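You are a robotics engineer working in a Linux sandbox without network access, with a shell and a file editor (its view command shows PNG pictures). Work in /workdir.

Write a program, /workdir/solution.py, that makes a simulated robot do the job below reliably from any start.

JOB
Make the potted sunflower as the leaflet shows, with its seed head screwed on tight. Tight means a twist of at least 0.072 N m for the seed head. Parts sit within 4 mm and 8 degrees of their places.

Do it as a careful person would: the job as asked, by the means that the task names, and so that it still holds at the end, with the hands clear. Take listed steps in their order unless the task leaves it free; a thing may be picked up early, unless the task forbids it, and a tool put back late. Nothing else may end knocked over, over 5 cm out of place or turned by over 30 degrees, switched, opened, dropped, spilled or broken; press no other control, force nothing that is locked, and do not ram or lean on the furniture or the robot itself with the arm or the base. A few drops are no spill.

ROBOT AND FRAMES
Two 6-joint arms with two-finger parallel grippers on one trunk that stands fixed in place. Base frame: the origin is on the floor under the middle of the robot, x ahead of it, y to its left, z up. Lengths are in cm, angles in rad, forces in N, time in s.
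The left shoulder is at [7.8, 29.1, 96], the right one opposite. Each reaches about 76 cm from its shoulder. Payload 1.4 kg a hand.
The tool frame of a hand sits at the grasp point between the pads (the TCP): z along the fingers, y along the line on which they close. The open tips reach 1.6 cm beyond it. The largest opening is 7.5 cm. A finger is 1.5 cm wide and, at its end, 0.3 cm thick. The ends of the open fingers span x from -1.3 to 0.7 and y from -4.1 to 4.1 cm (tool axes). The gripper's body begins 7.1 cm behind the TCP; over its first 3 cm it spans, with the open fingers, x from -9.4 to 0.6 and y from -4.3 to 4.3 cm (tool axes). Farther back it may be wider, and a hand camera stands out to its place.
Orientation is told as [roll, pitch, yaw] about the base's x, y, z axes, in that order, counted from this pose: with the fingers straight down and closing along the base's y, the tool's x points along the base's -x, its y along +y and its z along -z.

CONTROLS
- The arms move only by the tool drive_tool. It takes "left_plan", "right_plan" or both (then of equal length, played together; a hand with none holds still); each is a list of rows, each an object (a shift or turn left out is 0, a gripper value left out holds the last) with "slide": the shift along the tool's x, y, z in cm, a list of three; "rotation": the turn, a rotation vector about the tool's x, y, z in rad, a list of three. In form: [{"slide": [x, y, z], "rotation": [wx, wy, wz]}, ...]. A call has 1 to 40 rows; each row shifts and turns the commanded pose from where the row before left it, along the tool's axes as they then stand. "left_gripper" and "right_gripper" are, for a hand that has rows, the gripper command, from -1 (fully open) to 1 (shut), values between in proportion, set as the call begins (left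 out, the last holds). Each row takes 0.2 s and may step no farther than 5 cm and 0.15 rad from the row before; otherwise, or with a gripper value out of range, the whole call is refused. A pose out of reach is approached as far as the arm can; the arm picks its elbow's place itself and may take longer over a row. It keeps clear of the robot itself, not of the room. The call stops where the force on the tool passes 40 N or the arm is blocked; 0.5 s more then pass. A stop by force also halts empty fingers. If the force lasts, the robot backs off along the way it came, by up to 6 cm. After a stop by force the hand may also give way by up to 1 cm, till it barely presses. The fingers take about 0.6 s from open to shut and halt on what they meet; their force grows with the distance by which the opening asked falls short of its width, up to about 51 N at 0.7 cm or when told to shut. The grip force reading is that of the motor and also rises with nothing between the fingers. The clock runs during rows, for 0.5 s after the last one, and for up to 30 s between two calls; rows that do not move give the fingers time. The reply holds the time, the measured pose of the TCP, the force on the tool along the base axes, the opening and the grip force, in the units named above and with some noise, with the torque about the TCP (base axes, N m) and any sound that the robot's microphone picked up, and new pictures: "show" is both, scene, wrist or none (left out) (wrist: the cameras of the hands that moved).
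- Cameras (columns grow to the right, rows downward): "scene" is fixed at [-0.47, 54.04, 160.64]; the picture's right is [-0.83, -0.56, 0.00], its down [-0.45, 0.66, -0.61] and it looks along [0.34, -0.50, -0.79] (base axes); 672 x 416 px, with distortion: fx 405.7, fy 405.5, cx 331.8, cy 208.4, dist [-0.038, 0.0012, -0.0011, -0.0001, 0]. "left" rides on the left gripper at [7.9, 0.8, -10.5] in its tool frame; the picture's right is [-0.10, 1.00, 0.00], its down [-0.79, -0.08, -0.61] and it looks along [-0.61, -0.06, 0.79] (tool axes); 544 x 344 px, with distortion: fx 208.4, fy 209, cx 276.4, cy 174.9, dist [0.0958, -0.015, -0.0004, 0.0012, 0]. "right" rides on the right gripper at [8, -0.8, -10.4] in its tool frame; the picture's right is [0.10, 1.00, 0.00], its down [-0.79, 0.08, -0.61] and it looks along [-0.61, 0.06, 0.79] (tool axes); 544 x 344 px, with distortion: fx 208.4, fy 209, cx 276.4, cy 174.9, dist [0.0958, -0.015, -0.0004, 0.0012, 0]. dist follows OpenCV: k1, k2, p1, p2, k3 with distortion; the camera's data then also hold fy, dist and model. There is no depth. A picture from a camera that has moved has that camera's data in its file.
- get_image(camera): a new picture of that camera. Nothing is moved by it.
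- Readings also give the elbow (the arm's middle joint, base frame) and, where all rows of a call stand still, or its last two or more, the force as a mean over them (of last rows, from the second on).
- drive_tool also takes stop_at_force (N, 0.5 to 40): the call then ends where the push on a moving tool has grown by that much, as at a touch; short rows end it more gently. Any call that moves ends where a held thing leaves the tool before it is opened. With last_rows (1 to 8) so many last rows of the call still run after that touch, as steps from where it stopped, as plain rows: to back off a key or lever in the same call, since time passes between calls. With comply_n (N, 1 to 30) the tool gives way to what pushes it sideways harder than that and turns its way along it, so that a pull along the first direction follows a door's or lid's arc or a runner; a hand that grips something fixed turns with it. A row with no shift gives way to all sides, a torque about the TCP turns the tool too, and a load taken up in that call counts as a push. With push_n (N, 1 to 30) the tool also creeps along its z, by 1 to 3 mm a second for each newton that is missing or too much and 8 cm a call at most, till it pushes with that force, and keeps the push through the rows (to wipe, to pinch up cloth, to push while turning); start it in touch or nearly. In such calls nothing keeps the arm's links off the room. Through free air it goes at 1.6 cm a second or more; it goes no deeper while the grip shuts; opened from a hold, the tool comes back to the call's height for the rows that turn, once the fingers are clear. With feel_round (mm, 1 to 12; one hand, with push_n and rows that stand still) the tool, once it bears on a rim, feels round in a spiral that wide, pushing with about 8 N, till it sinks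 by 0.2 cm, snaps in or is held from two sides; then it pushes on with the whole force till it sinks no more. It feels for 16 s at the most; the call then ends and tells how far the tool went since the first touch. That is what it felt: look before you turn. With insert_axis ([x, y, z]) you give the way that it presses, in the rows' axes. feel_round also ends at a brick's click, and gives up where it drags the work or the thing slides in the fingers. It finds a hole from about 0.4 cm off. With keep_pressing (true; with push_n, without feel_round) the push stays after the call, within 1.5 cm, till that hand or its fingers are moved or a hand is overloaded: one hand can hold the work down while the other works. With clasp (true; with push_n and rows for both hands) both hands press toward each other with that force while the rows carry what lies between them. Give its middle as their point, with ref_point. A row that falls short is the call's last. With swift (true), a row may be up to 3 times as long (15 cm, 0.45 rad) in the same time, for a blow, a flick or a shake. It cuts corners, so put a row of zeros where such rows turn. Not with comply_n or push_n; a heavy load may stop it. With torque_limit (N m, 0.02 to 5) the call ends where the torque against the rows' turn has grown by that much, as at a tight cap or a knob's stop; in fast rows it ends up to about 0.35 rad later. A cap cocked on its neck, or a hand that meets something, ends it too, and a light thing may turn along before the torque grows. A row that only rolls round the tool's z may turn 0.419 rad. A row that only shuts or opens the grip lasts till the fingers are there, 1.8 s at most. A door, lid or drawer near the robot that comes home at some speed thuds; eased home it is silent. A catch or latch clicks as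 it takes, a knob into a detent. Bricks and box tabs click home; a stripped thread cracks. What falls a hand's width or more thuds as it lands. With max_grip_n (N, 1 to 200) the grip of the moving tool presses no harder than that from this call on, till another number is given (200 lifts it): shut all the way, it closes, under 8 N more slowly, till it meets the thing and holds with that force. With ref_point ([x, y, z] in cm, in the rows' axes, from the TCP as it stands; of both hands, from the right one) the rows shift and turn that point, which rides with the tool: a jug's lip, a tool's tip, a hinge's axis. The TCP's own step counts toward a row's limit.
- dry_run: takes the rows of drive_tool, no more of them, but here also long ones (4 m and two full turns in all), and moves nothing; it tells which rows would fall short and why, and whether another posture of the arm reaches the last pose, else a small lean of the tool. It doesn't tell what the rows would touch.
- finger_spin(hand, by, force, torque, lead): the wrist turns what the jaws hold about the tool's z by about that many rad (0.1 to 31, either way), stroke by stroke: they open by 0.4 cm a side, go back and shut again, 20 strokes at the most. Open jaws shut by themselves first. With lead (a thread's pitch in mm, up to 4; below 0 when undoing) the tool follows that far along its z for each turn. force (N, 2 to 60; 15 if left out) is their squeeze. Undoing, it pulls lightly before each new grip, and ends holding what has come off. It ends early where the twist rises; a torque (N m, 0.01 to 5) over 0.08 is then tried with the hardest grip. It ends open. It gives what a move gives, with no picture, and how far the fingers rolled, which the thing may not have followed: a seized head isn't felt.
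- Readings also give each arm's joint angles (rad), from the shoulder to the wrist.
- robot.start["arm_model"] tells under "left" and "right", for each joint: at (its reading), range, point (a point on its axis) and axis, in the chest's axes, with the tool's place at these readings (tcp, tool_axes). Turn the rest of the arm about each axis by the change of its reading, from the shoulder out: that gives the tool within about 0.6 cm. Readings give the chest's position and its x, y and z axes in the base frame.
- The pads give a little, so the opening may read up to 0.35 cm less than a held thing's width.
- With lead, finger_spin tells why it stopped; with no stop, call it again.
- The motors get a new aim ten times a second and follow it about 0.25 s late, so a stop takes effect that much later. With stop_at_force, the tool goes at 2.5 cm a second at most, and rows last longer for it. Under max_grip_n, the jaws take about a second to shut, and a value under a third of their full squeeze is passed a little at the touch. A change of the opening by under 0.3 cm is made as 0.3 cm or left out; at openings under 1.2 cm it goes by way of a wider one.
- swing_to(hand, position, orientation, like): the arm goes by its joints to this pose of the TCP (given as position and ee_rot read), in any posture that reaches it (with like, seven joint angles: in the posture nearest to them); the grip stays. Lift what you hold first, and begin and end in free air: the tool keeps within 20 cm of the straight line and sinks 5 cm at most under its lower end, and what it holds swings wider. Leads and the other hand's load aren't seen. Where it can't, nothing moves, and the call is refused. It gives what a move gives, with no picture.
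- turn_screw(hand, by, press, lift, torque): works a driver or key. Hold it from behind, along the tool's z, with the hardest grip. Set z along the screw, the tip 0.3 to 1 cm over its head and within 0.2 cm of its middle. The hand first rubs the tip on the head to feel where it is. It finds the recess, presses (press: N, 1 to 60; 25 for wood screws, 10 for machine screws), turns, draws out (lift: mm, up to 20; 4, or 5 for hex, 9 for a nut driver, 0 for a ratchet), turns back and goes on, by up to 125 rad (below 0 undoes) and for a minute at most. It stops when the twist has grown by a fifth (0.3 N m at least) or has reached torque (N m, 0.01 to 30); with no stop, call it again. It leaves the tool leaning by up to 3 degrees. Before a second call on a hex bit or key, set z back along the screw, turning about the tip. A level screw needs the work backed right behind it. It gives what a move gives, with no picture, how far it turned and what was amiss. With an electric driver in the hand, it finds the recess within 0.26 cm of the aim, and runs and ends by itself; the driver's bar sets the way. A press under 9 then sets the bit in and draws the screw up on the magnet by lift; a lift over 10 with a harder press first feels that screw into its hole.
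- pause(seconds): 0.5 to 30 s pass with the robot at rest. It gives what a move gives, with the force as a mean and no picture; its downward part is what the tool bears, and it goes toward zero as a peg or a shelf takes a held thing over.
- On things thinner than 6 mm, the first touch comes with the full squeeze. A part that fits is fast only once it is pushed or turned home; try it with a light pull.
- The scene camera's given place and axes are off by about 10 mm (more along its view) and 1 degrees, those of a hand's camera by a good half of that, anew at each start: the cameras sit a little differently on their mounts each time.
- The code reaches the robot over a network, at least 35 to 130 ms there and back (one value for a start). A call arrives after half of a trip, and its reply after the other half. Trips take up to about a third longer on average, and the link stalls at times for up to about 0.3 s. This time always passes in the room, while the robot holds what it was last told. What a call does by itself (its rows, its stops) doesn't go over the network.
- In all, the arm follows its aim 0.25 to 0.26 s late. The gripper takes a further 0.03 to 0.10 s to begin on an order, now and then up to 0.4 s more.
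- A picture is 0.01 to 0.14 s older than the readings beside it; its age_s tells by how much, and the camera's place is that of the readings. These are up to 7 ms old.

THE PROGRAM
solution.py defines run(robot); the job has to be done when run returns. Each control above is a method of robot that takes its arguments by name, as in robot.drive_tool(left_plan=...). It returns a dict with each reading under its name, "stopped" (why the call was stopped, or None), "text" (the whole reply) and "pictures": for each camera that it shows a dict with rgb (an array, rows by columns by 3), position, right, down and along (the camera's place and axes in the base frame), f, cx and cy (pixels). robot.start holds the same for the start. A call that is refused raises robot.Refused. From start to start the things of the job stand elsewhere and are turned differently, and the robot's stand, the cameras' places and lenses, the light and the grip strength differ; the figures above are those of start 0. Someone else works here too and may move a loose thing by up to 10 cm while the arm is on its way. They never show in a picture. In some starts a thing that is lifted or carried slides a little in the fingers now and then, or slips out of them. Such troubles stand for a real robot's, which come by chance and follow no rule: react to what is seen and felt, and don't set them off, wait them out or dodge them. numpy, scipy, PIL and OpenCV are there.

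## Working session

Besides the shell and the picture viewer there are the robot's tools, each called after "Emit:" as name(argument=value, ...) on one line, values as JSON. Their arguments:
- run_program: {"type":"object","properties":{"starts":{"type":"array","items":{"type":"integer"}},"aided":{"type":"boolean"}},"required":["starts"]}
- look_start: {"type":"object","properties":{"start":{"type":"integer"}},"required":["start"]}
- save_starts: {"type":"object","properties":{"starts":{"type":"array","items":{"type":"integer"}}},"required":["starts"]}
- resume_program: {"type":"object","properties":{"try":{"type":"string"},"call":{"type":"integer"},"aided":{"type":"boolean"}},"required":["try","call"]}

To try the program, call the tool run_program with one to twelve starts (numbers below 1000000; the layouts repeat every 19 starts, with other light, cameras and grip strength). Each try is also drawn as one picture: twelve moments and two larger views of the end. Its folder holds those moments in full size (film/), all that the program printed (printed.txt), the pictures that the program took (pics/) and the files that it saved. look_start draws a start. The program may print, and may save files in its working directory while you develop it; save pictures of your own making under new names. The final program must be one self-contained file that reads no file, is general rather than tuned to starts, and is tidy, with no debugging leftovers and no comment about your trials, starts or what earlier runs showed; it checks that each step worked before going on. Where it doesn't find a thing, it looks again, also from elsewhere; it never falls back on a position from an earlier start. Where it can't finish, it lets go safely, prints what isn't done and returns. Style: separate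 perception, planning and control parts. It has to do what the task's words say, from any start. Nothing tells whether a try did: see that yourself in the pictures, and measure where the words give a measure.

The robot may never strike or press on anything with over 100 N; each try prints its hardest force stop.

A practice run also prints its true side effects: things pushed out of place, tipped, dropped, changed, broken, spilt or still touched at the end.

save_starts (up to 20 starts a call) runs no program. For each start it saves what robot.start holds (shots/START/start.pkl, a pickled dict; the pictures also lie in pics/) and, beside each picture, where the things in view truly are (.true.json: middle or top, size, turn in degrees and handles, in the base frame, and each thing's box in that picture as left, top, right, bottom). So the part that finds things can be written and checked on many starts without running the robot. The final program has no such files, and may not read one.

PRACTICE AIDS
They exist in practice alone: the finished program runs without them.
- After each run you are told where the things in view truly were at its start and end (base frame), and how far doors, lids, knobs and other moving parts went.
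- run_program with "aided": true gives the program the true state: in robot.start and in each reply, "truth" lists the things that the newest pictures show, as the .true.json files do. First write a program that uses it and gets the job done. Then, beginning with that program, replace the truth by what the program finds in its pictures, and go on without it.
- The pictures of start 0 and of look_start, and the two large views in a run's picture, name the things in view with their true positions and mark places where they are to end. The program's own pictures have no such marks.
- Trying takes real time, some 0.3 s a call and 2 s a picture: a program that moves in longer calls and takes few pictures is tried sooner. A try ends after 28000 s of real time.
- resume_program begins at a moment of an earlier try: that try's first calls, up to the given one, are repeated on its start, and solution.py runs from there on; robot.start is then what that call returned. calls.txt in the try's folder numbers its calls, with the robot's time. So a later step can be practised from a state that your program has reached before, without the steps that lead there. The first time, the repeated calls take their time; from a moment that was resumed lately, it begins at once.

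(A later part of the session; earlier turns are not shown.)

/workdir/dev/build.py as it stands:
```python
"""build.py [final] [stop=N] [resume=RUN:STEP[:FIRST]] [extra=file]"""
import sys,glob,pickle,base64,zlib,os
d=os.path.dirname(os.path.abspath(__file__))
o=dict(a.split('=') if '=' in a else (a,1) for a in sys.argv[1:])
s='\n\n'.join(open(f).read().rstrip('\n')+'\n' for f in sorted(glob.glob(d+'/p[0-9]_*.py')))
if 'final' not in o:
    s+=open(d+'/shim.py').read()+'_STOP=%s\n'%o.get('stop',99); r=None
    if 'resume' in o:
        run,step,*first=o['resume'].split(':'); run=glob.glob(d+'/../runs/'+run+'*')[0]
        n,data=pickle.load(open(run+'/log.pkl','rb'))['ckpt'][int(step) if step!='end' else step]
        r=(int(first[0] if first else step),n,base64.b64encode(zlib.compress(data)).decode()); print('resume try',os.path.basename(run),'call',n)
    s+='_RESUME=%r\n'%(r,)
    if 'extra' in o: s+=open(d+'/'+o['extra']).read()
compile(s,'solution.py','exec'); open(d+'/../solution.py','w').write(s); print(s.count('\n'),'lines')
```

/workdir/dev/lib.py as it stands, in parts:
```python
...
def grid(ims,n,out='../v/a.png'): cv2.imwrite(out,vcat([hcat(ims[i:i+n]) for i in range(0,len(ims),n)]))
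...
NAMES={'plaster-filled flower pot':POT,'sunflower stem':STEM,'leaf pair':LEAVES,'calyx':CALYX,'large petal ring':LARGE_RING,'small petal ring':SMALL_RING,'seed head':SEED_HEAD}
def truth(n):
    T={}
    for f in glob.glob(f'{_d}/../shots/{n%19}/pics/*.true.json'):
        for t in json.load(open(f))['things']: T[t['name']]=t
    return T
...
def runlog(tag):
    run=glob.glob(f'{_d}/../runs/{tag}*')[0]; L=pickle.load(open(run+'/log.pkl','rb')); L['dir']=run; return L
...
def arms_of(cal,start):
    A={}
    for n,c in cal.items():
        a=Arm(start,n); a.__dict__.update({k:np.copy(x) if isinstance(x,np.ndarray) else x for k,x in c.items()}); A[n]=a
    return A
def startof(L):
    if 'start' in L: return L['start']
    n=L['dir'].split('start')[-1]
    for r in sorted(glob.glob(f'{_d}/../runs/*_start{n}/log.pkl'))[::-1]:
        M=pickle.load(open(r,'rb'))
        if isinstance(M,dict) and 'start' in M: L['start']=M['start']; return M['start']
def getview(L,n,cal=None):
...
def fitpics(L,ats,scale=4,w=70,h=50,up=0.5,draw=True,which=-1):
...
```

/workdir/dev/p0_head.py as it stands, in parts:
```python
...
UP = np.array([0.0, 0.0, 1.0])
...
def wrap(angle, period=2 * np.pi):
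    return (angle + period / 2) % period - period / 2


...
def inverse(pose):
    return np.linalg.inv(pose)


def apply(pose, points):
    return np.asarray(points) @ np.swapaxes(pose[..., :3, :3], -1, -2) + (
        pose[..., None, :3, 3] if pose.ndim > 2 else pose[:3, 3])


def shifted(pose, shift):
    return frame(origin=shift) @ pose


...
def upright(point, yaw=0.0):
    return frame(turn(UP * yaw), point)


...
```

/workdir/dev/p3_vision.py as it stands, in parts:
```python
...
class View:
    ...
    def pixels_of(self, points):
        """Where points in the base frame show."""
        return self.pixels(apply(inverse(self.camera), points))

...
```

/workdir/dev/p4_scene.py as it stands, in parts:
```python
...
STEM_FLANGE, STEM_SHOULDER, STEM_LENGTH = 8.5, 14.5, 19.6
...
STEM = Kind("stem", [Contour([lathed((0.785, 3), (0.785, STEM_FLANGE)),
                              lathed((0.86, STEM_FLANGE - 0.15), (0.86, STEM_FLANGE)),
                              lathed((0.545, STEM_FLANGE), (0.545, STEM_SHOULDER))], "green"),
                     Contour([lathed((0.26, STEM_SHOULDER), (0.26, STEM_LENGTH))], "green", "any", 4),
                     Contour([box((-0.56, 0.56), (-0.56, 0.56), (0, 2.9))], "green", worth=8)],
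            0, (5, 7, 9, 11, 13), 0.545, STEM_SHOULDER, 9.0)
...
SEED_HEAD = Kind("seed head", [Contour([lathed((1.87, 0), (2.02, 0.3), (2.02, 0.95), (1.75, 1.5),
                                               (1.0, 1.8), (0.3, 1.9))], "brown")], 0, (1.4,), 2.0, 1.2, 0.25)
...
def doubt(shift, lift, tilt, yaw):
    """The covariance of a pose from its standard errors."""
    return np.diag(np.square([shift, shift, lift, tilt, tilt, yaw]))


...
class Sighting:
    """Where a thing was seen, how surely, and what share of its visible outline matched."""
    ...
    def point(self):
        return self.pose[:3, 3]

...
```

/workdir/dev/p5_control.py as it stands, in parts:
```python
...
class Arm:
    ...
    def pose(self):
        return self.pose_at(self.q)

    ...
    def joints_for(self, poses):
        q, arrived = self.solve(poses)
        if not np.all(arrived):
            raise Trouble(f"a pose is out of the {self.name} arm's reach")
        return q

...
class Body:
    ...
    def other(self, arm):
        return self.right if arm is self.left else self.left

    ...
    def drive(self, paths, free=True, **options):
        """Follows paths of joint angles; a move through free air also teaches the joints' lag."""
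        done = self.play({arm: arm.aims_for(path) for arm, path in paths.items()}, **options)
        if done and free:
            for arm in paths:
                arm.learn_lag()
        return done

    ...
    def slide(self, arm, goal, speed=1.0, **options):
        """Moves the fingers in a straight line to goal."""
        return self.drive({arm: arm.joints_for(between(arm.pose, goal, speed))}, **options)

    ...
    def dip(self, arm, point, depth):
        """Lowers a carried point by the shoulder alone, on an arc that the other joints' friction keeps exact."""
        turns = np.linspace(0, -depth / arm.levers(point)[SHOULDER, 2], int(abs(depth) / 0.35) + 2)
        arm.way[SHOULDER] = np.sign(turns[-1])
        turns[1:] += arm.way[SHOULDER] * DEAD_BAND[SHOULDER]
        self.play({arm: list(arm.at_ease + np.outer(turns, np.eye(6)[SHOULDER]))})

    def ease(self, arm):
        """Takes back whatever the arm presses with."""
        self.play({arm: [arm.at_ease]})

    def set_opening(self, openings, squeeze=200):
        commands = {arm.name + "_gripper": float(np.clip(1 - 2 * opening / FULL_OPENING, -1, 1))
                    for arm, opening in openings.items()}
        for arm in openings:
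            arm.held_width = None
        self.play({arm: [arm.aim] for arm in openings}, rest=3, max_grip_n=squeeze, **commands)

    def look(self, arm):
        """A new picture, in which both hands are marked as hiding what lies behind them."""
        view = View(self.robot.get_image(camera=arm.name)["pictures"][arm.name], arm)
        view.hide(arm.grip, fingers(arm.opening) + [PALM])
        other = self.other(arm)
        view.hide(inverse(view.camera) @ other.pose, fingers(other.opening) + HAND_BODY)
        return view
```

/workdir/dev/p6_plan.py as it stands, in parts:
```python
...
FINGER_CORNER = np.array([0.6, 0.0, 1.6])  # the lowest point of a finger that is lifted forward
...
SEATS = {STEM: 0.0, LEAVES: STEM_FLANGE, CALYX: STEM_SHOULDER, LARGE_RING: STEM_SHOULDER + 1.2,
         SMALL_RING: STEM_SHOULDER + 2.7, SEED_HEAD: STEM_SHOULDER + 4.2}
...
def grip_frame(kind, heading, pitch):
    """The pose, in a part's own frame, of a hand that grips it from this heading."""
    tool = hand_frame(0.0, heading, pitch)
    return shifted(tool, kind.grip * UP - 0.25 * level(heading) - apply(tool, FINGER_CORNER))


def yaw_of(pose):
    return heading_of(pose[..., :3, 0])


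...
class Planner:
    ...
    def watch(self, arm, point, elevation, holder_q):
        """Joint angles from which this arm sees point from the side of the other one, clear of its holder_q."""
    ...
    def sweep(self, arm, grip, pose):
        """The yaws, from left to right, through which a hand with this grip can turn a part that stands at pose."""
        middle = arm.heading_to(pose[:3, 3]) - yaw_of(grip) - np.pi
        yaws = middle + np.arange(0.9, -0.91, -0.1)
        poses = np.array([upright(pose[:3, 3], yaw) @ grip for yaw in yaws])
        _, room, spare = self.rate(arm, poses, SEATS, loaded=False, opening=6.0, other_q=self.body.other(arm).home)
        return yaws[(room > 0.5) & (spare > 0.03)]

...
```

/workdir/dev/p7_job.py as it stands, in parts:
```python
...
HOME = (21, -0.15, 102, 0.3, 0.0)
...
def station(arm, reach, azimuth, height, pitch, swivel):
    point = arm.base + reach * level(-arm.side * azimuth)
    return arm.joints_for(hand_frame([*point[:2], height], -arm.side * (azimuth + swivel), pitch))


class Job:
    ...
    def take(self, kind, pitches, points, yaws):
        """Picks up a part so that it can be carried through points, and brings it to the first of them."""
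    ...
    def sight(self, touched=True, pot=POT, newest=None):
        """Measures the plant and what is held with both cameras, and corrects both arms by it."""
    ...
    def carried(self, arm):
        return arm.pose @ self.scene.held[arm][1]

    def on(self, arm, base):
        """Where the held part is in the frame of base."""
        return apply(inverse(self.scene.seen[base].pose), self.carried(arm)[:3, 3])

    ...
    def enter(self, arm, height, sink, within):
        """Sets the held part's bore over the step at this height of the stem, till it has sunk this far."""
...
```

```bash
cd /workdir/dev; cat > x2.py <<'E'
def _tr(job,tag):
    T=job.body.robot.truth; h=T['seed head']; 
    print('   T',tag,job.body.robot.n,h['centre'],h['foot_top_z'],'yaw',h['yaw'],'tilt',h.get('tilt'),{k:v for k,v in h.items() if k not in ('name','centre','yaw','tilt','foot_top_z','size','box','call','box_px')},
      'stem',T['sunflower stem']['yaw'],T['sunflower stem'].get('tilt'),T['sunflower stem']['foot_top_z'][0],'pot',T['plaster-filled flower pot']['yaw'],'small',T['small petal ring']['yaw'],'leaf',T['leaf pair']['yaw'])
def _extra(job):
    b=job.body; sc=job.scene; pl=job.planner
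    for a in b.arms: a.home=station(a,*HOME)
    stem=sc.seen[STEM].pose
    points=apply(stem,np.outer([STEM_LENGTH+2,SEATS[SEED_HEAD]],UP))
    arm=job.take(SEED_HEAD,(0.5,),points,np.arange(0,6.28,0.15)); o=b.other(arm)
    grip=inverse(sc.held[arm][1]); top=upright(apply(stem,STEM_LENGTH*UP))
    yaws=pl.sweep(arm,grip,top); print('sweep',yaws[[0,-1]],yaw_of(job.carried(arm)))
    qs=arm.joints_for(np.array([upright(top[:3,3],y)@grip for y in yaws[::3]]))
    job.watch(arm,top[:3,3],0.1,qs)
    job.enter(arm,STEM_LENGTH,0.05,0.045); _tr(job,'entered')
    b.dip(arm,job.carried(arm)[:3,3],0.3); job.sight(); print(job.on(arm,STEM),arm.force); _tr(job,'dipped')
E
python3 build.py resume=017_start0:8:99 extra=x2.py
```

```text
resume try 017_start0 call 413
1525 lines
```

Emit:
resume_program(try="017_start0", call=413, aided=true)

```text
start 0: the program ran to its end; ended at 588 s after 43 calls; force stops 0; side effects: sun heart is still touched; picture: runs/020_start0/film.png
truly, at the start (base frame, cm): plaster-filled flower pot middle [53.8, 5.6, 79.4], turned 78.0 degrees; sunflower stem middle [49.2, -27.7, 85.6], turned -81.0 degrees; leaf pair middle [41.5, -31.4, 76.9], turned -75.0 degrees; calyx middle [46.3, 27.9, 76.4], turned -73.0 degrees; large petal ring middle [33.9, 37.6, 76.6], turned 8.0 degrees; small petal ring middle [42.6, -14.9, 76.6], turned 26.0 degrees; seed head middle [33.6, 19.8, 76.7], turned 76.0 degrees; petal board middle [40.9, 30.8, 75.7], turned -92.0 degrees; stem board middle [43.3, -19.5, 76.7], turned -81.0 degrees; glue gun plug middle [30.8, -50.0, 60.0], turned -90.0 degrees
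truly, at the end (base frame, cm): plaster-filled flower pot middle [40.2, 1.8, 79.4], turned 79.0 degrees; sunflower stem middle [40.2, 1.8, 90.4], turned -11.0 degrees; leaf pair middle [40.2, 1.9, 90.2], turned -8.0 degrees; calyx middle [40.2, 1.9, 95.7], turned -92.0 degrees; large petal ring middle [40.2, 1.9, 97.1], turned -50.0 degrees; small petal ring middle [40.2, 1.9, 98.6], turned 37.0 degrees; seed head middle [40.3, 1.9, 100.6], turned 66.0 degrees; stem board middle [43.3, -19.5, 76.7], turned -81.0 degrees; sunflower leaflet middle [74.4, 5.7, 87.0], turned -89.0 degrees; petal board middle [41.0, 30.9, 75.7], turned -92.0 degrees
take seed head left 3.2 0.5
  pick [-0.1  -0.09 -1.54]
  pick [ 0.16 -0.12 -0.13]
sweep [-5.54 -7.34] -0.13398244999483583
line 427 [0.34 0.89] 1.9 [-0.03  0.01 -0.  ]
line 430 [-0.    0.07] 0.98 [-0.01  0.    0.  ]
line 440 [-0.02 -0.18] 0.95 [-0.02 -0.    0.  ]
line 450 [ 0.03 -0.03] 0.98 [-0.01 -0.01  0.  ]
dip 19.6 [-0.03  0.   19.11] [-0.01  0.02] [-0.5 -0.1  0.2]
   T entered 453 [40.3, 1.9, 100.6] [99.6, 101.7] yaw 66.0 tilt 3 {} stem -11.0 0 80.6 pot 79.0 small 37.0 leaf -8.0
[-0.03 -0.01 19.12] [0.1 0.8 1.2]
   T dipped 456 [40.3, 1.9, 100.6] [99.5, 101.7] yaw 66.0 tilt 3 {} stem -11.0 0 80.6 pot 79.0 small 37.0 leaf -8.0
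```

```bash
cd /workdir/dev; sed -n 1,4p x2.py > x3.py; cat >> x3.py <<'E'
def _extra(job):
    b=job.body; sc=job.scene; pl=job.planner
    arm=next(iter(sc.held)); o=b.other(arm)
    grip=inverse(sc.held[arm][1]); P=job.carried(arm); stem=sc.seen[STEM].pose
    centre=P[:3,3].copy()
    grip=inverse(upright(centre,yaw_of(P)))@arm.pose
    yaws=pl.sweep(arm,grip,upright(centre)); y=yaws.mean()+wrap(yaw_of(P)-yaws.mean())
    def stroke(a,z,dz=0.0,step=0.1,**o):
        ys=np.linspace(a,z,int(abs(a-z)/step)+2)[1:]
        b.drive({arm:arm.joints_for(np.array([upright(centre+dz*UP,k)@grip for k in ys]))},rest=3,**o)
    def show(tag):
        job.sight(); print(tag,job.on(arm,STEM),sc.seen[STEM].pose[:2,2].round(3),'F',arm.force,'M',arm.moment,arm.opening); _tr(job,tag)
    stroke(y,yaws[0],-0.15,free=False); show('back')
    for k in range(6):
        mid=yaws.mean()
        stroke(yaws[0],mid,-0.2,free=False); show('half')
        stroke(mid,yaws[-1],-0.2,free=False); show('cw')
        b.ease(arm); b.set_opening({arm:5.4})
        stroke(yaws[-1],yaws[0],0.0)
        b.look(o); _tr(job,'open')
        b.set_opening({arm:0.0},6.0)
E
python3 build.py resume=020_start0:end:99 extra=x3.py
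```

```text
resume try 020_start0 call 456
1534 lines
```

Emit:
resume_program(try="020_start0", call=456, aided=true)

```text
start 0: the program ran to its end; ended at 704 s after 69 calls; force stops 0; side effects: sun heart is still touched; picture: runs/021_start0/film.png
truly, at the start (base frame, cm): plaster-filled flower pot middle [53.8, 5.6, 79.4], turned 78.0 degrees; sunflower stem middle [49.2, -27.7, 85.6], turned -81.0 degrees; leaf pair middle [41.5, -31.4, 76.9], turned -75.0 degrees; calyx middle [46.3, 27.9, 76.4], turned -73.0 degrees; large petal ring middle [33.9, 37.6, 76.6], turned 8.0 degrees; small petal ring middle [42.6, -14.9, 76.6], turned 26.0 degrees; seed head middle [33.6, 19.8, 76.7], turned 76.0 degrees; petal board middle [40.9, 30.8, 75.7], turned -92.0 degrees; stem board middle [43.3, -19.5, 76.7], turned -81.0 degrees; glue gun plug middle [30.8, -50.0, 60.0], turned -90.0 degrees
truly, at the end (base frame, cm): plaster-filled flower pot middle [40.2, 1.8, 79.4], turned 79.0 degrees; sunflower stem middle [40.2, 1.7, 90.4], turned -15.0 degrees; leaf pair middle [40.2, 1.7, 90.2], turned -11.0 degrees; calyx middle [40.2, 1.6, 95.7], turned -95.0 degrees; large petal ring middle [40.2, 1.6, 97.1], turned -52.0 degrees; small petal ring middle [40.2, 1.5, 98.6], turned 40.0 degrees; seed head middle [40.3, 1.6, 100.4], turned -136.0 degrees; stem board middle [43.3, -19.5, 76.7], turned -81.0 degrees; sunflower leaflet middle [74.4, 5.7, 87.0], turned -89.0 degrees; petal board middle [41.0, 30.9, 75.7], turned -92.0 degrees
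.81
   T half 473 [40.5, 1.7, 100.5] [99.5, 101.5] yaw -37.0 tilt 1 {} stem -15.0 1 80.6 pot 79.0 small 34.0 leaf -11.0
cw [-0.03  0.02 18.94] [ 0.01 -0.  ] F [-2.78  1.11  0.05] M [ 0.   -0.03  0.09] 3.78
   T cw 476 [40.5, 1.7, 100.5] [99.5, 101.5] yaw -89.0 tilt 1 {} stem -15.0 1 80.6 pot 79.0 small 34.0 leaf -11.0
   T open 480 [40.2, 1.8, 100.5] [99.5, 101.4] yaw -88.0 tilt 0 {} stem -14.0 0 80.6 pot 79.0 small 34.0 leaf -11.0
half [-0.12  0.09 18.87] [0.01 0.  ] F [ 1.42 -1.86  2.6 ] M [-0.01  0.06  0.06] 3.78
   T half 484 [40.5, 1.6, 100.5] [99.5, 101.5] yaw -138.0 tilt 1 {} stem -15.0 1 80.6 pot 79.0 small 33.0 leaf -12.0
cw [-0.02  0.11 18.8 ] [0.01 0.  ] F [-2.77  1.28  0.08] M [ 0.01 -0.03  0.05] 3.74
   T cw 487 [40.5, 1.8, 100.5] [99.5, 101.4] yaw 171.0 tilt 1 {} stem -15.0 1 80.6 pot 79.0 small 34.0 leaf -11.0
   T open 491 [40.2, 1.8, 100.5] [99.5, 101.4] yaw 172.0 tilt 0 {} stem -14.0 0 80.6 pot 79.0 small 35.0 leaf -11.0
half [-0.1   0.07 18.79] [0.01 0.  ] F [ 1.4  -1.78  2.16] M [0.01 0.05 0.04] 3.74
   T half 495 [40.5, 1.7, 100.4] [99.5, 101.4] yaw 120.0 tilt 1 {} stem -15.0 1 80.6 pot 79.0 small 34.0 leaf -12.0
cw [-0.03  0.1  18.85] [0.   0.01] F [-3.    1.15 -0.07] M [-0.01 -0.02  0.03] 3.71
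   T cw 498 [40.4, 1.8, 100.4] [99.5, 101.4] yaw 68.0 tilt 0 {} stem -16.0 0 80.6 pot 79.0 small 33.0 leaf -13.0
   T open 502 [40.2, 1.8, 100.4] [99.5, 101.4] yaw 69.0 tilt 0 {} stem -15.0 0 80.6 pot 79.0 small 34.0 leaf -12.0
half [-0.11  0.1  18.79] [0.01 0.01] F [ 1.23 -1.42  2.17] M [-0.03  0.02  0.04] 3.64
   T half 506 [40.4, 1.6, 100.4] [99.4, 101.4] yaw 18.0 tilt 1 {} stem -16.0 1 80.6 pot 79.0 small 34.0 leaf -12.0
cw [ 0.03  0.1  18.8 ] [ 0.01 -0.  ] F [-2.89  1.4  -0.06] M [-0.01 -0.01  0.03] 3.67
   T cw 509 [40.3, 1.7, 100.4] [99.4, 101.4] yaw -34.0 tilt 0 {} stem -16.0 0 80.6 pot 79.0 small 33.0 leaf -13.0
   T open 513 [40.2, 1.8, 100.4] [99.4, 101.4] yaw -34.0 tilt 0 {} stem -16.0 0 80.6 pot 79.0 small 34.0 leaf -12.0
half [-0.12  0.1  18.69] [ 0.01 -0.  ] F [ 0.76 -1.45  1.87] M [0.   0.03 0.04] 3.81
   T half 517 [40.4, 1.6, 100.4] [99.4, 101.4] yaw -85.0 tilt 1 {} stem -15.0 1 80.6 pot 79.0 small 34.0 leaf -12.0
cw [ 0.02  0.08 18.83] [ 0.01 -0.  ] F [-2.82  1.32  0.01] M [-0.01 -0.02  0.04] 3.81
   T cw 520 [40.4, 1.7, 100.4] [99.4, 101.3] yaw -137.0 tilt 1 {} stem -15.0 1 80.6 pot 79.0 small 34.0 leaf -12.0
   T open 524 [40.2, 1.8, 100.4] [99.4, 101.3] yaw -136.0 tilt 0 {} stem -15.0 0 80.6 pot 79.0 small 39.0 leaf -12.0
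```

```bash
cd /workdir/dev; cat > t.py <<'E'
from lib import *
L=runlog('021_start0')
print(L['calls'][-5]['reply']['text']); print(L['calls'][-5]['reply'].keys())
c=[c for c in L['calls'] if c['n']==518][0]; print(c['reply']['text'])
print([t for t in c['reply']['truth']['things'] if t['name']=='seed head'] if isinstance(c['reply'].get('truth'),dict) else c['reply'].get('truth'))
E
python3 t.py | cut -c1-600; sed -n 1,4p x2.py > x4.py; cat >> x4.py <<'E'
def _extra(job):
    b=job.body; sc=job.scene; pl=job.planner
    arm=next(iter(sc.held)); o=b.other(arm)
    P=job.carried(arm)
    centre=apply(sc.seen[STEM].pose,18.8*UP)
    grip=inverse(upright(P[:3,3],yaw_of(P)))@arm.pose
    yaws=pl.sweep(arm,grip,upright(centre))
    def stroke(a,z,dz=0.0,step=0.1,**o):
        ys=np.linspace(a,z,int(abs(a-z)/step)+2)[1:]
        b.drive({arm:arm.joints_for(np.array([upright(centre+dz*UP,k)@grip for k in ys]))},rest=3,**o)
    for k in range(5):
        ms=[]
        Y=np.linspace(yaws[0],yaws[-1],4)
        for a,z in zip(Y,Y[1:]):
            stroke(a,z,-0.1,free=False); b.look(o); T=b.robot.truth
            print(k,'M',arm.moment,'F',arm.force,arm.opening,'head',T['seed head']['yaw'],T['seed head']['centre'][2],'stem',T['sunflower stem']['yaw'],'pot',T['plaster-filled flower pot']['yaw'],'rings',T['small petal ring']['yaw'],T['large petal ring']['yaw'],T['calyx']['yaw'])
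        b.ease(arm); b.set_opening({arm:5.4})
        stroke(yaws[-1],yaws[0],0.0)
        b.set_opening({arm:0.0},4.0)
E
python3 build.py resume=021_start0:end:99 extra=x4.py
```

```text
clock: 694.8
left_position: [40.59, 1.08, 101.33]
left_ee_rot: [-0.012, -0.461, -1.602]
left_ft_force: [-0.8, -0.3, -0.7]
left_moment: [0.0, 0.02, 0.03]
left_grip_width: 3.81
left_grip_force: 6.7
left_joint angles: [0.63, 0.618, 0.0, 0.878, 1.382, 1.187, -0.923]
left_elbow: [19.98, 19.81, 117.5]
right_position: [38.92, -10.0, 98.0]
right_ee_rot: [-0.017, -0.968, 0.464]
right_ft_force: [0.3, -0.6, -0.2]
right_moment: [-0.01, 0.01, 0.03]
right_grip_width: 0.0
right_grip_force: 38.8
right_joint angles: [0.592, -0.19, 0.0, 2.269, 0.099, 1.693, 0.073]
right_elbow: [3.51, -31.7, 121.89]
left joints allow a turn about the tool's z of: [1.047, -3.142]
chest position: [-0.01, -0.01, 95.99]
chest axes: [[1.0, 0.0, 0.0], [0.0, 1.0, 0.0], [0.0, 0.0, 1.0]]
dict_keys(['stopped', 'text', 'clock', 'left_position', 'left_ee_rot', 'left_ft_force', 'left_moment', 'left_grip_width', 'left_grip_force', 'left_joint angles', 'left_elbow', 'right_position', 'right_ee_rot', 'right_ft_force', 'right_moment', 'right_grip_width', 'right_grip_force', 'right_joint angles', 'right_elbow', "left joints allow a turn about the tool's z of", 'chest position', 'chest axes', 'truth'])
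clock: 693.0
left_position: [40.66, 1.16, 101.32]
left_ee_rot: [-0.012, -0.462, -1.599]
left_ft_force: [-3.1, 0.7, 0.5]
left_mean force: [-2.82, 1.32, 0.01]
left_moment: [-0.01, -0.02, 0.04]
left_grip_width: 3.81
left_grip_force: 6.8
left_joint angles: [0.628, 0.616, 0.0, 0.881, 1.381, 1.187, -0.922]
left_elbow: [19.99, 19.9, 117.51]
right_position: [38.92, -10.0, 98.0]
right_ee_rot: [-0.017, -0.968, 0.464]
right_ft_force: [-0.5, -0.5, 0.2]
right_mean force: [-0.2, -0.35, -0.01]
right_moment: [-0.05, 0.03, 0.03]
right_grip_width: 0.0
right_grip_force: 39.1
right_joint angles: [0.592, -0.19, 0.0, 2.269, 0.099, 1.693, 0.073]
right_elbow: [3.51, -31.7, 121.89]
left joints allow a turn about the tool's z of: [1.047, -3.142]
chest position: [-0.01, -0.01, 95.99]
chest axes: [[1.0, 0.0, 0.0], [0.0, 1.0, 0.0], [0.0, 0.0, 1.0]]
[{'name': 'plaster-filled flower pot', 'centre': [40.2, 1.8, 79.4], 'size': [11.4, 11.4, 8.8], 'yaw': 79.0, 'tilt': 0, 'foot_top_z': [75.0, 83.8]}, {'name': 'sunflower stem', 'centre': [40.3, 1.8, 90.4], 'size': [1.7, 1.7, 19.6], 'yaw': -15.0, 'tilt': 1, 'foot_top_z': [80.6, 100.3]}, {'name': 'leaf pair', 'centre': [40.3, 1.8, 90.2], 'size': [14.4, 3.4, 2.2], 'yaw': -12.0, 'tilt': 1, 'foot_top_z': [89.0, 91.4]}, {'name': 'calyx', 'centre': [40.3, 1.7, 95.7], 'size': [6.4, 5.7, 1.2], 'yaw': -97.0, 'tilt': 1, 'foot_top_z': [95.1, 96.3]}, {'name': 'large petal ring', 'centre': [40.3, 1.7, 97.1], 
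resume try 021_start0 call 525
1532 lines
```

Emit:
resume_program(try="021_start0", call=525, aided=true)

```text
start 0: the program ran to its end; ended at 796 s after 50 calls; force stops 0; side effects: sun heart is still touched; picture: runs/022_start0/film.png
truly, at the start (base frame, cm): plaster-filled flower pot middle [53.8, 5.6, 79.4], turned 78.0 degrees; sunflower stem middle [49.2, -27.7, 85.6], turned -81.0 degrees; leaf pair middle [41.5, -31.4, 76.9], turned -75.0 degrees; calyx middle [46.3, 27.9, 76.4], turned -73.0 degrees; large petal ring middle [33.9, 37.6, 76.6], turned 8.0 degrees; small petal ring middle [42.6, -14.9, 76.6], turned 26.0 degrees; seed head middle [33.6, 19.8, 76.7], turned 76.0 degrees; petal board middle [40.9, 30.8, 75.7], turned -92.0 degrees; stem board middle [43.3, -19.5, 76.7], turned -81.0 degrees; glue gun plug middle [30.8, -50.0, 60.0], turned -90.0 degrees
truly, at the end (base frame, cm): plaster-filled flower pot middle [40.2, 1.8, 79.4], turned 79.0 degrees; sunflower stem middle [40.4, 1.8, 90.4], turned -11.0 degrees; leaf pair middle [40.4, 1.8, 90.2], turned -8.0 degrees; calyx middle [40.5, 1.9, 95.7], turned -92.0 degrees; large petal ring middle [40.5, 1.9, 97.2], turned -49.0 degrees; small petal ring middle [40.6, 1.9, 98.6], turned 45.0 degrees; seed head middle [40.6, 1.9, 100.2], turned 116.0 degrees; stem board middle [43.3, -19.5, 76.7], turned -81.0 degrees; sunflower leaflet middle [74.4, 5.7, 87.0], turned -89.0 degrees; petal board middle [41.0, 30.9, 75.7], turned -92.0 degrees
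0 M [-0.05  0.02  0.  ] F [ 1.12 -1.4   1.53] 3.6 head -170.0 100.4 stem -16.0 pot 79.0 rings 38.0 -54.0 -96.0
0 M [-0.02  0.    0.02] F [-2.05  1.32 -0.22] 3.6 head 155.0 100.4 stem -16.0 pot 79.0 rings 38.0 -54.0 -97.0
0 M [-0.01  0.02  0.05] F [-3.12  1.57 -0.28] 3.6 head 121.0 100.3 stem -16.0 pot 79.0 rings 39.0 -53.0 -96.0
1 M [0.04 0.03 0.02] F [ 1.54 -1.88  2.44] 3.71 head 89.0 100.3 stem -16.0 pot 79.0 rings 40.0 -53.0 -96.0
1 M [ 0.   -0.02  0.03] F [-2.14  0.89 -0.16] 3.67 head 55.0 100.3 stem -15.0 pot 79.0 rings 40.0 -53.0 -95.0
1 M [ 0.03 -0.01 -0.01] F [-2.22  1.32  0.02] 3.67 head 21.0 100.3 stem -14.0 pot 79.0 rings 41.0 -52.0 -94.0
2 M [0.   0.03 0.  ] F [ 1.32 -1.91  2.07] 3.74 head -14.0 100.3 stem -15.0 pot 79.0 rings 41.0 -53.0 -95.0
2 M [0.03 0.04 0.03] F [-2.03  1.04  0.03] 3.74 head -48.0 100.3 stem -15.0 pot 79.0 rings 41.0 -53.0 -95.0
2 M [-0.02 -0.05  0.02] F [-2.82  1.72 -0.14] 3.74 head -83.0 100.3 stem -15.0 pot 79.0 rings 41.0 -53.0 -95.0
3 M [0.   0.   0.04] F [ 1.57 -1.71  1.86] 3.67 head -116.0 100.3 stem -15.0 pot 79.0 rings 41.0 -53.0 -95.0
3 M [-0.01  0.03  0.04] F [-1.79  0.7  -0.29] 3.67 head -150.0 100.3 stem -15.0 pot 79.0 rings 42.0 -52.0 -95.0
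3 M [ 0.02 -0.01  0.  ] F [-3.13  1.35  0.14] 3.67 head 175.0 100.3 stem -15.0 pot 79.0 rings 42.0 -53.0 -95.0
4 M [ 0.01 -0.03  0.07] F [ 1.8  -1.9   2.22] 3.15 head 145.0 100.2 stem -15.0 pot 79.0 rings 41.0 -53.0 -96.0
  ! 568 stopped in row 8 (left hand): the held thing left the tool; the commanded pose is now the measured one []
4 M [ 0.   -0.06  0.03] F [-2.   0.5 -1.9] 2.06 head 132.0 100.2 stem -12.0 pot 79.0 rings 45.0 -49.0 -92.0
4 M [ 0.03 -0.02  0.01] F [-2.2   1.22 -0.93] 0.0 head 132.0 100.2 stem -11.0 pot 79.0 rings 45.0 -49.0 -92.0
```

```bash
cd /workdir/dev; sed -n 1,4p x2.py > x5.py; cat >> x5.py <<'E'
def _extra(job):
    b=job.body; sc=job.scene; pl=job.planner
    arm=next(iter(sc.held)); o=b.other(arm); sc.held.clear()
    sc.seen[SEED_HEAD]=Sighting(sc.seen[STEM].pose@upright(18.65*UP),doubt(.1,.1,.02,.1)); sc.built.append(SEED_HEAD)
    b.set_opening({arm:5.6})
    job.sight(); print(apply(inverse(sc.seen[STEM].pose),sc.seen[SEED_HEAD].point),[round(sc.seen[k].support,2) for k in sc.built])
    centre=sc.seen[SEED_HEAD].point.copy()
    grip=shifted(grip_frame(SEED_HEAD,0.0,0.5),-0.35*UP)
    yaws=pl.sweep(arm,grip,upright(centre))
    def stroke(a,z,dz=0.0,step=0.1,**o):
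        ys=np.linspace(a,z,int(abs(a-z)/step)+2)[1:]
        b.drive({arm:arm.joints_for(np.array([upright(centre+dz*UP,k)@grip for k in ys]))},rest=3,**o)
    b.slide(arm,upright(centre,yaws[0])@grip,0.5)
    for k,sq in enumerate((3,3,5,8)):
        b.set_opening({arm:0.0},sq)
        Y=np.linspace(yaws[0],yaws[-1],5)
        for a,z in zip(Y,Y[1:]):
            stroke(a,z,-0.1,free=False); b.look(o); T=b.robot.truth
            print(sq,'M',arm.moment,'F',arm.force,arm.opening,'head',T['seed head']['yaw'],T['seed head']['centre'][2],'stem',T['sunflower stem']['yaw'],'pot',T['plaster-filled flower pot']['yaw'],'rings',T['small petal ring']['yaw'],T['large petal ring']['yaw'],T['calyx']['yaw'])
        b.ease(arm); b.set_opening({arm:5.6})
        stroke(yaws[-1],yaws[0],0.0)
E
python3 build.py resume=022_start0:end:99 extra=x5.py
```

```text
resume try 022_start0 call 575
1534 lines
```

Emit:
resume_program(try="022_start0", call=575, aided=true)

```text
start 0: the program ran to its end; ended at 881 s after 52 calls; force stops 0; side effects: sun inner is still touched; picture: runs/023_start0/film.png
truly, at the start (base frame, cm): plaster-filled flower pot middle [53.8, 5.6, 79.4], turned 78.0 degrees; sunflower stem middle [49.2, -27.7, 85.6], turned -81.0 degrees; leaf pair middle [41.5, -31.4, 76.9], turned -75.0 degrees; calyx middle [46.3, 27.9, 76.4], turned -73.0 degrees; large petal ring middle [33.9, 37.6, 76.6], turned 8.0 degrees; small petal ring middle [42.6, -14.9, 76.6], turned 26.0 degrees; seed head middle [33.6, 19.8, 76.7], turned 76.0 degrees; petal board middle [40.9, 30.8, 75.7], turned -92.0 degrees; stem board middle [43.3, -19.5, 76.7], turned -81.0 degrees; glue gun plug middle [30.8, -50.0, 60.0], turned -90.0 degrees
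truly, at the end (base frame, cm): plaster-filled flower pot middle [40.7, 1.4, 79.4], turned -29.0 degrees; sunflower stem middle [40.6, 1.4, 90.4], turned -116.0 degrees; leaf pair middle [40.6, 1.4, 90.2], turned -145.0 degrees; calyx middle [40.6, 1.4, 95.7], turned 162.0 degrees; large petal ring middle [40.6, 1.5, 97.1], turned -155.0 degrees; small petal ring middle [40.5, 1.4, 98.6], turned -62.0 degrees; seed head middle [40.5, 1.4, 100.2], turned -30.0 degrees; stem board middle [43.3, -19.5, 76.7], turned -81.0 degrees; sunflower leaflet middle [74.4, 5.7, 87.0], turned -89.0 degrees; petal board middle [41.0, 30.9, 75.7], turned -92.0 degrees
[-0.   -0.01 18.69] [np.float64(0.85), np.float64(0.82), np.float64(0.85), np.float64(0.81), np.float64(0.85), np.float64(0.85)]
3 M [-0.06 -0.02  0.14] F [ 1.61 -1.49  1.23] 3.85 head 91.0 100.2 stem -19.0 pot 79.0 rings 37.0 -57.0 -99.0
3 M [-0.07  0.01  0.25] F [ 0.83 -1.5   1.22] 3.88 head 69.0 100.2 stem -24.0 pot 75.0 rings 32.0 -62.0 -105.0
3 M [-0.02  0.    0.19] F [-2.85  1.87 -0.24] 3.99 head 59.0 100.2 stem -33.0 pot 65.0 rings 22.0 -72.0 -114.0
3 M [0.   0.   0.18] F [-2.42  1.71  0.19] 3.95 head 57.0 100.2 stem -35.0 pot 63.0 rings 20.0 -74.0 -116.0
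3 M [ 0.07 -0.01  0.04] F [ 1.41 -1.03  1.88] 3.92 head 58.0 100.2 stem -33.0 pot 62.0 rings 22.0 -72.0 -114.0
3 M [-0.02  0.02  0.12] F [ 1.69 -1.27  1.77] 3.95 head 56.0 100.2 stem -35.0 pot 62.0 rings 20.0 -74.0 -116.0
3 M [-0.07  0.02  0.15] F [-1.88  1.07 -0.04] 3.99 head 54.0 100.2 stem -37.0 pot 61.0 rings 18.0 -76.0 -118.0
3 M [ 0.03 -0.03  0.24] F [-2.72  0.92  0.05] 3.92 head 52.0 100.2 stem -39.0 pot 60.0 rings 16.0 -78.0 -120.0
5 M [-0.04  0.    0.24] F [ 1.27 -1.37  1.85] 3.95 head 44.0 100.2 stem -45.0 pot 53.0 rings 10.0 -84.0 -126.0
5 M [-0.02  0.04  0.2 ] F [ 1.32 -0.99  1.85] 3.95 head 44.0 100.2 stem -45.0 pot 53.0 rings 10.0 -84.0 -126.0
5 M [-0.01  0.06  0.13] F [-2.33  1.62 -0.07] 3.88 head 44.0 100.2 stem -45.0 pot 53.0 rings 10.0 -84.0 -126.0
5 M [0.02 0.03 0.07] F [-2.35  1.66 -0.01] 3.88 head 44.0 100.2 stem -44.0 pot 51.0 rings 11.0 -83.0 -126.0
8 M [-0.08 -0.04  0.24] F [ 1.31 -1.23  2.67] 3.85 head 35.0 100.2 stem -53.0 pot 45.0 rings 2.0 -92.0 -135.0
8 M [-0.02  0.04  0.25] F [ 2.18 -1.32  1.14] 3.88 head 10.0 100.2 stem -77.0 pot 21.0 rings -22.0 -116.0 -158.0
8 M [-0.02  0.03  0.24] F [-1.28  0.34  0.29] 3.88 head -15.0 100.2 stem -102.0 pot -3.0 rings -47.0 -141.0 176.0
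8 M [0.01 0.03 0.25] F [-2.14  0.66  0.08] 3.88 head -41.0 100.2 stem -127.0 pot -28.0 rings -73.0 -167.0 151.0
```

```bash
cd /workdir/dev; cat > t.py <<'E'
from lib import *
for tag in ('019_start5','019_start4','019_start1'):
    L=runlog(tag); print(tag)
    for f in L['fits']:
        if 'STEM' in f['found'] and ('POT_HOLE' in f['found'] or ('POT' in f['found'] and len(f['found'])==2)):
            T=[v for v in L['views'] if v['n']==f['views'][-1]][0]['truth']; P=f['found'].get('POT_HOLE',f['found'].get('POT'))[0]
            w=lambda a:round(float(wrap(a,90)),0); s=T['sunflower stem']; p=T['plaster-filled flower pot']; S=f['found']['STEM'][0]
            print('  ',f['at'],'pot yaw err',w(np.degrees(yaw_of(P))-p['yaw']),'stem yaw err',w(np.degrees(yaw_of(S))-s['yaw']),'mismatch',w(s['yaw']-p['yaw']),s['foot_top_z'],s['tilt'],'est foot',(S[:3,3]-P[:3,3]).round(2),'est mid',(apply(S,9.8*UP)-P[:3,3])[:2].round(2),'true mid',(np.array(s['centre'])-p['centre'])[:2].round(2))
L=runlog('019_start5')
grid(fitpics(L,[56,59,68],5,40,30,up=0.0,draw=False)+fitpics(L,[56],5,40,30,up=0.0),4)
E
python3 t.py
```

```text
019_start5
   44 pot yaw err 2.0 stem yaw err 0.0 mismatch 2.0 [85.4, 105.1] 1 est foot [-0.33  0.1  10.6 ] est mid [-0.18  0.19] true mid [-0.2  0.2]
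   47 pot yaw err 1.0 stem yaw err -0.0 mismatch 2.0 [84.4, 104.0] 0 est foot [0.26 0.12 9.56] est mid [0.2  0.12] true mid [0.3 0.1]
   50 pot yaw err 2.0 stem yaw err -0.0 mismatch 2.0 [83.7, 103.4] 0 est foot [0.22 0.01 8.91] est mid [0.28 0.11] true mid [0.3 0.1]
   56 pot yaw err 2.0 stem yaw err 0.0 mismatch 2.0 [83.7, 103.4] 0 est foot [0.12 0.1  8.89] est mid [0.17 0.17] true mid [0.2 0.1]
   59 pot yaw err 2.0 stem yaw err 0.0 mismatch 2.0 [82.9, 102.6] 1 est foot [0.14 0.18 8.17] est mid [0.26 0.34] true mid [0.2 0.3]
   62 pot yaw err 2.0 stem yaw err 2.0 mismatch 7.0 [82.9, 102.6] 3 est foot [0.16 0.19 8.18] est mid [0.52 0.45] true mid [0.5 0.4]
   65 pot yaw err 2.0 stem yaw err 2.0 mismatch -6.0 [82.8, 102.5] 3 est foot [0.03 0.01 8.08] est mid [0.47 0.34] true mid [0.3 0.3]
   68 pot yaw err 2.0 stem yaw err 9.0 mismatch 8.0 [82.3, 102.0] 4 est foot [0.13 0.2  7.58] est mid [0.52 0.43] true mid [0.5 0.4]
   71 pot yaw err 10.0 stem yaw err 3.0 mismatch -8.0 [82.2, 102.0] 4 est foot [ 0.03 -0.03  7.6 ] est mid [0.73 0.22] true mid [0.7 0.4]
019_start4
   36 pot yaw err -0.0 stem yaw err 5.0 mismatch -6.0 [84.9, 104.5] 0 est foot [ 0.   -0.28 10.1 ] est mid [ 0.17 -0.17] true mid [ 0.1 -0.2]
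   39 pot yaw err -1.0 stem yaw err 5.0 mismatch -6.0 [84.1, 103.7] 1 est foot [0.29 0.12 9.28] est mid [ 0.23 -0.18] true mid [0.2 0. ]
   45 pot yaw err -0.0 stem yaw err 5.0 mismatch -6.0 [83.9, 103.6] 1 est foot [0.03 0.09 9.12] est mid [ 0.05 -0.21] true mid [ 0.  -0.1]
   48 pot yaw err -1.0 stem yaw err 5.0 mismatch -6.0 [82.8, 102.5] 0 est foot [0.11 0.24 8.01] est mid [ 0.17 -0.18] true mid [0.1 0. ]
   51 pot yaw err -1.0 stem yaw err 5.0 mismatch 1.0 [81.8, 101.5] 1 est foot [0.03 0.13 6.96] est mid [ 0.21 -0.22] true mid [ 0.1 -0.1]
   57 pot yaw err -1.0 stem yaw err 5.0 mismatch 1.0 [80.6, 100.2] 0 est foot [-0.05  0.05  5.74] est mid [ 0.08 -0.06] true mid [0. 0.]
019_start1
   44 pot yaw err -1.0 stem yaw err 1.0 mismatch -1.0 [85.8, 105.5] 1 est foot [-0.47  0.18 10.92] est mid [-0.23  0.09] true mid [-0.3  0.1]
   47 pot yaw err -0.0 stem yaw err 0.0 mismatch -1.0 [84.4, 104.1] 0 est foot [0.07 0.13 9.57] est mid [0.04 0.05] true mid [-0.1  0.1]
   50 pot yaw err -0.0 stem yaw err 0.0 mismatch -1.0 [84.1, 103.8] 0 est foot [0.04 0.08 9.24] est mid [0.08 0.01] true mid [-0.1  0.1]
   53 pot yaw err -0.0 stem yaw err 0.0 mismatch -1.0 [82.0, 101.6] 0 est foot [0.05 0.07 7.05] est mid [0.13 0.15] true mid [-0.1  0.1]
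   59 pot yaw err -0.0 stem yaw err 0.0 mismatch -1.0 [80.6, 100.2] 0 est foot [0.02 0.04 5.7 ] est mid [0.17 0.1 ] true mid [0. 0.]
```

View /workdir/v/a.png

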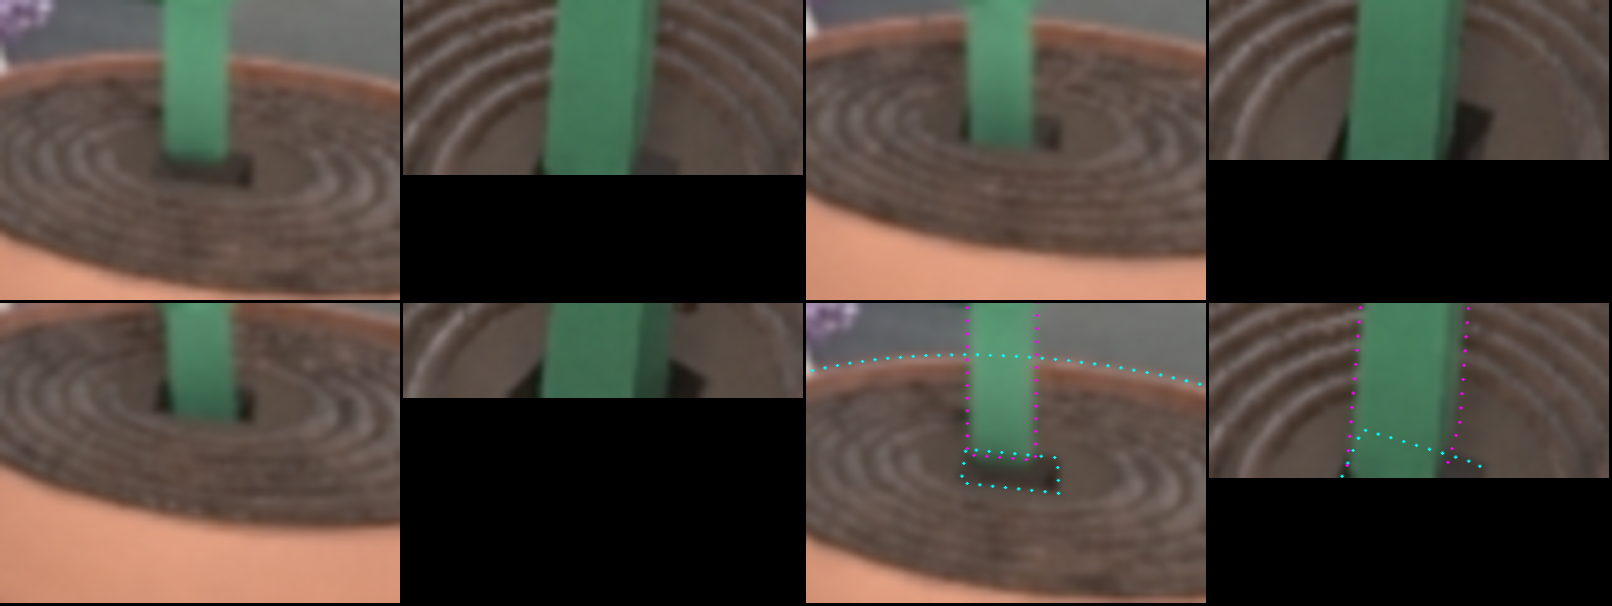

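```bash
cd /workdir/dev; cat > t.py <<'E'
from lib import *
ims=[]
for tag,name,key,arm in (('019_start4','large petal ring','LARGE_RING','left'),('019_start3','large petal ring','LARGE_RING','left'),('017_start0','large petal ring','LARGE_RING','left'),('017_start0','small petal ring','SMALL_RING','right'),('019_start1','calyx','CALYX','left')):
    L=runlog(tag); print(tag,name); ats=[]
    for f in L['fits']:
        if list(f['found'])==[key] and f['at']>20:
            v=[v for v in L['views'] if v['n']==f['views'][-1]][0]; t=v['truth'][name]; P,C,s=f['found'][key]
            A=arms_of(v['arms'],startof(L))[v['arm']]; r=[c for c in L['calls'] if c['n']<=f['at'] and c['name']=='drive_tool'][-1]['reply']
            print('  ',f['at'],t['centre'],t['yaw'],t['tilt'],t['foot_top_z'],'est',P[:3,3].round(2),P[:2,2].round(2),round(s,2),'corner',apply(inverse(P)@A.pose,FINGER_CORNER).round(2),'F',r[v['arm']+'_ft_force'],r[v['arm']+'_moment']); ats.append(f['at'])
            if len(ats)==4: break
    if tag.startswith('019'): ims+=fitpics(L,ats[-1:],3,85,60,up=0.5,draw=False)
print(L['calls'][-1]['reply']['left_grip_width'])
grid(ims,3)
E
python3 t.py
```

```text
019_start4 large petal ring
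   150 [37.0, 42.7, 76.6] 92.0 0 [75.8, 77.5] est [37.21 42.87 75.52] [-0.  0.] 0.85 corner [-0.83 -0.4   4.99] F [-0.2, 0.1, 1.2] [-0.05, -0.04, -0.02]
   152 [37.0, 42.7, 76.6] 92.0 0 [75.8, 77.5] est [37.28 42.84 75.54] [-0.  0.] 0.74 corner [-0.34  0.02  2.29] F [0.6, 0.5, 0.9] [-0.01, 0.04, -0.02]
   154 [37.0, 42.7, 76.7] 94.0 3 [75.5, 77.9] est [37.23 42.84 75.58] [ 0.03 -0.03] 0.78 corner [-0.36  0.03  0.91] F [-4.8, -2.4, 10.0] [-0.09, 0.06, -0.05]
   156 [37.1, 42.7, 76.7] 96.0 5 [75.2, 78.3] est [37.32 42.85 75.6 ] [ 0.06 -0.06] 0.8 corner [-0.35  0.03  0.9 ] F [-11.1, -4.0, 17.0] [-0.2, -0.05, -0.17]
019_start3 large petal ring
   237 [35.3, 31.3, 76.6] -159.0 0 [75.8, 77.5] est [35.19 31.6  75.65] [ 0. -0.] 0.76 corner [-0.9   0.53  4.67] F [0.4, 1.0, 1.5] [-0.03, 0.01, -0.01]
   239 [35.3, 31.3, 76.6] -159.0 0 [75.8, 77.5] est [35.22 31.59 75.66] [-0. -0.] 0.75 corner [-0.56  0.22  2.11] F [-0.3, 0.7, 1.4] [-0.02, 0.02, -0.03]
   241 [35.3, 31.3, 76.6] -159.0 0 [75.8, 77.5] est [35.24 31.6  75.6 ] [ 0. -0.] 0.72 corner [-0.68  0.24  0.99] F [-4.8, 1.8, 12.2] [-0.05, 0.11, -0.01]
   243 [35.3, 31.3, 76.6] -159.0 0 [75.8, 77.5] est [35.28 31.6  75.51] [ 0.   -0.01] 0.72 corner [-0.7   0.26  0.99] F [-9.0, 1.6, 23.3] [-0.14, 0.19, -0.07]
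017_start0 large petal ring
   298 [33.9, 37.6, 76.6] 8.0 0 [75.8, 77.5] est [34.15 37.43 75.69] [-0.  0.] 0.78 corner [-0.54  0.16  4.49] F [0.4, 0.5, 0.2] [0.01, 0.05, 0.0]
   300 [33.9, 37.6, 76.6] 8.0 0 [75.8, 77.5] est [34.26 37.46 75.68] [-0.  0.] 0.77 corner [-0.67  0.15  4.5 ] F [-1.2, 0.0, 0.9] [-0.01, 0.05, -0.01]
   302 [33.9, 37.6, 76.6] 8.0 0 [75.8, 77.5] est [34.31 37.49 75.65] [ 0.   -0.01] 0.75 corner [-0.46 -0.06  1.86] F [-4.9, -0.2, 12.2] [-0.15, 0.04, -0.04]
   304 [33.9, 37.6, 76.7] 8.0 1 [75.7, 77.7] est [34.34 37.51 75.62] [ 0.01 -0.02] 0.79 corner [-0.55 -0.09  1.05] F [-8.5, -1.2, 22.5] [-0.28, 0.07, -0.13]
017_start0 small petal ring
   345 [42.6, -14.9, 76.6] 26.0 0 [75.8, 77.5] est [ 42.65 -15.13  75.54] [-0.01  0.01] 0.82 corner [-0.27 -0.3   5.04] F [0.2, 0.3, 0.8] [0.03, 0.01, 0.0]
   347 [42.6, -14.9, 76.6] 26.0 0 [75.8, 77.5] est [ 42.63 -15.14  75.49] [-0.01  0.01] 0.81 corner [-0.27 -0.31  5.09] F [0.4, -0.2, 0.9] [0.0, 0.01, -0.01]
   349 [42.6, -14.9, 76.6] 26.0 0 [75.8, 77.5] est [ 42.66 -15.14  75.57] [ 0.   -0.01] 0.73 corner [-0.4  -0.11  1.99] F [-2.3, -1.8, 6.3] [-0.11, 0.0, 0.0]
   351 [42.6, -14.9, 76.7] 26.0 3 [75.6, 77.8] est [ 42.7  -15.07  75.56] [ 0.02 -0.05] 0.81 corner [-0.49 -0.11  1.01] F [-5.5, -2.9, 11.4] [-0.14, -0.05, -0.08]
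019_start1 calyx
   300 [37.2, 34.0, 76.2] 30.0 21 [74.2, 78.3] est [36.84 34.41 75.35] [-0.34  0.01] 0.86 corner [-0.36  0.26  5.09] F [0.1, -0.7, 1.1] [0.02, 0.03, 0.02]
   302 [37.2, 34.0, 76.2] 30.0 21 [74.2, 78.3] est [36.9  34.35 75.32] [-0.34  0.01] 0.79 corner [-0.17  0.34  2.37] F [0.7, 1.0, 1.5] [0.02, 0.03, 0.06]
   304 [37.2, 34.0, 76.2] 30.0 21 [74.2, 78.3] est [37.02 34.24 75.29] [-0.34  0.02] 0.76 corner [0.06 0.07 0.71] F [-2.1, 0.0, 1.8] [0.0, 0.02, -0.04]
0.0
```

```bash
cd /workdir/dev; cat > t.py <<'E'
from lib import *
L=runlog('019_start1')
ims=fitpics(L,[300,302,304],4,65,55,up=0.5,draw=False)+fitpics(L,[304],4,65,55,up=0.5)
import glob
F=sorted(glob.glob(L['dir']+'/film/*')); print(F)
for v in L['views'][:10]:
    if v['arm']=='left':
        V=getview(L,v['n'],L['views'][-1]['arms']); c=V.pixels_of(np.array([37.2,34,76.2]))
        if 30<c[0]<510 and 30<c[1]<320: ims.append(show(V,[],5,(c[0]-50,c[1]-40,c[0]+50,c[1]+40)))
grid(ims[:6],3)
for n in range(19):
    T=truth(n); print(n,[(k[:5],t['tilt'],t['centre'][2]) for k,t in T.items() if k in NAMES and t['tilt']>2])
E
python3 t.py
```

```text
['/workdir/dev/../runs/019_start1/film/00_0s.png', '/workdir/dev/../runs/019_start1/film/01_26s.png', '/workdir/dev/../runs/019_start1/film/02_56s.png', '/workdir/dev/../runs/019_start1/film/03_78s.png', '/workdir/dev/../runs/019_start1/film/04_100s.png', '/workdir/dev/../runs/019_start1/film/05_124s.png', '/workdir/dev/../runs/019_start1/film/06_159s.png', '/workdir/dev/../runs/019_start1/film/07_188s.png', '/workdir/dev/../runs/019_start1/film/08_223s.png', '/workdir/dev/../runs/019_start1/film/09_262s.png', '/workdir/dev/../runs/019_start1/film/10_327s.png', '/workdir/dev/../runs/019_start1/film/11_367s.png']
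0 []
1 [('leaf ', 17, 76.7), ('calyx', 21, 76.2), ('seed ', 21, 76.6)]
2 [('seed ', 14, 76.4)]
3 []
4 [('seed ', 16, 76.5)]
5 [('seed ', 15, 76.4)]
6 []
7 [('seed ', 19, 76.6)]
8 [('leaf ', 25, 76.5)]
9 []
10 [('large', 13, 76.4), ('small', 16, 76.4)]
11 []
12 [('seed ', 24, 76.7)]
13 [('calyx', 17, 76.1)]
14 []
15 [('large', 14, 76.5)]
16 [('large', 16, 76.6)]
17 [('calyx', 20, 76.2)]
18 [('calyx', 14, 76.0), ('large', 14, 76.4), ('small', 16, 76.3)]
```

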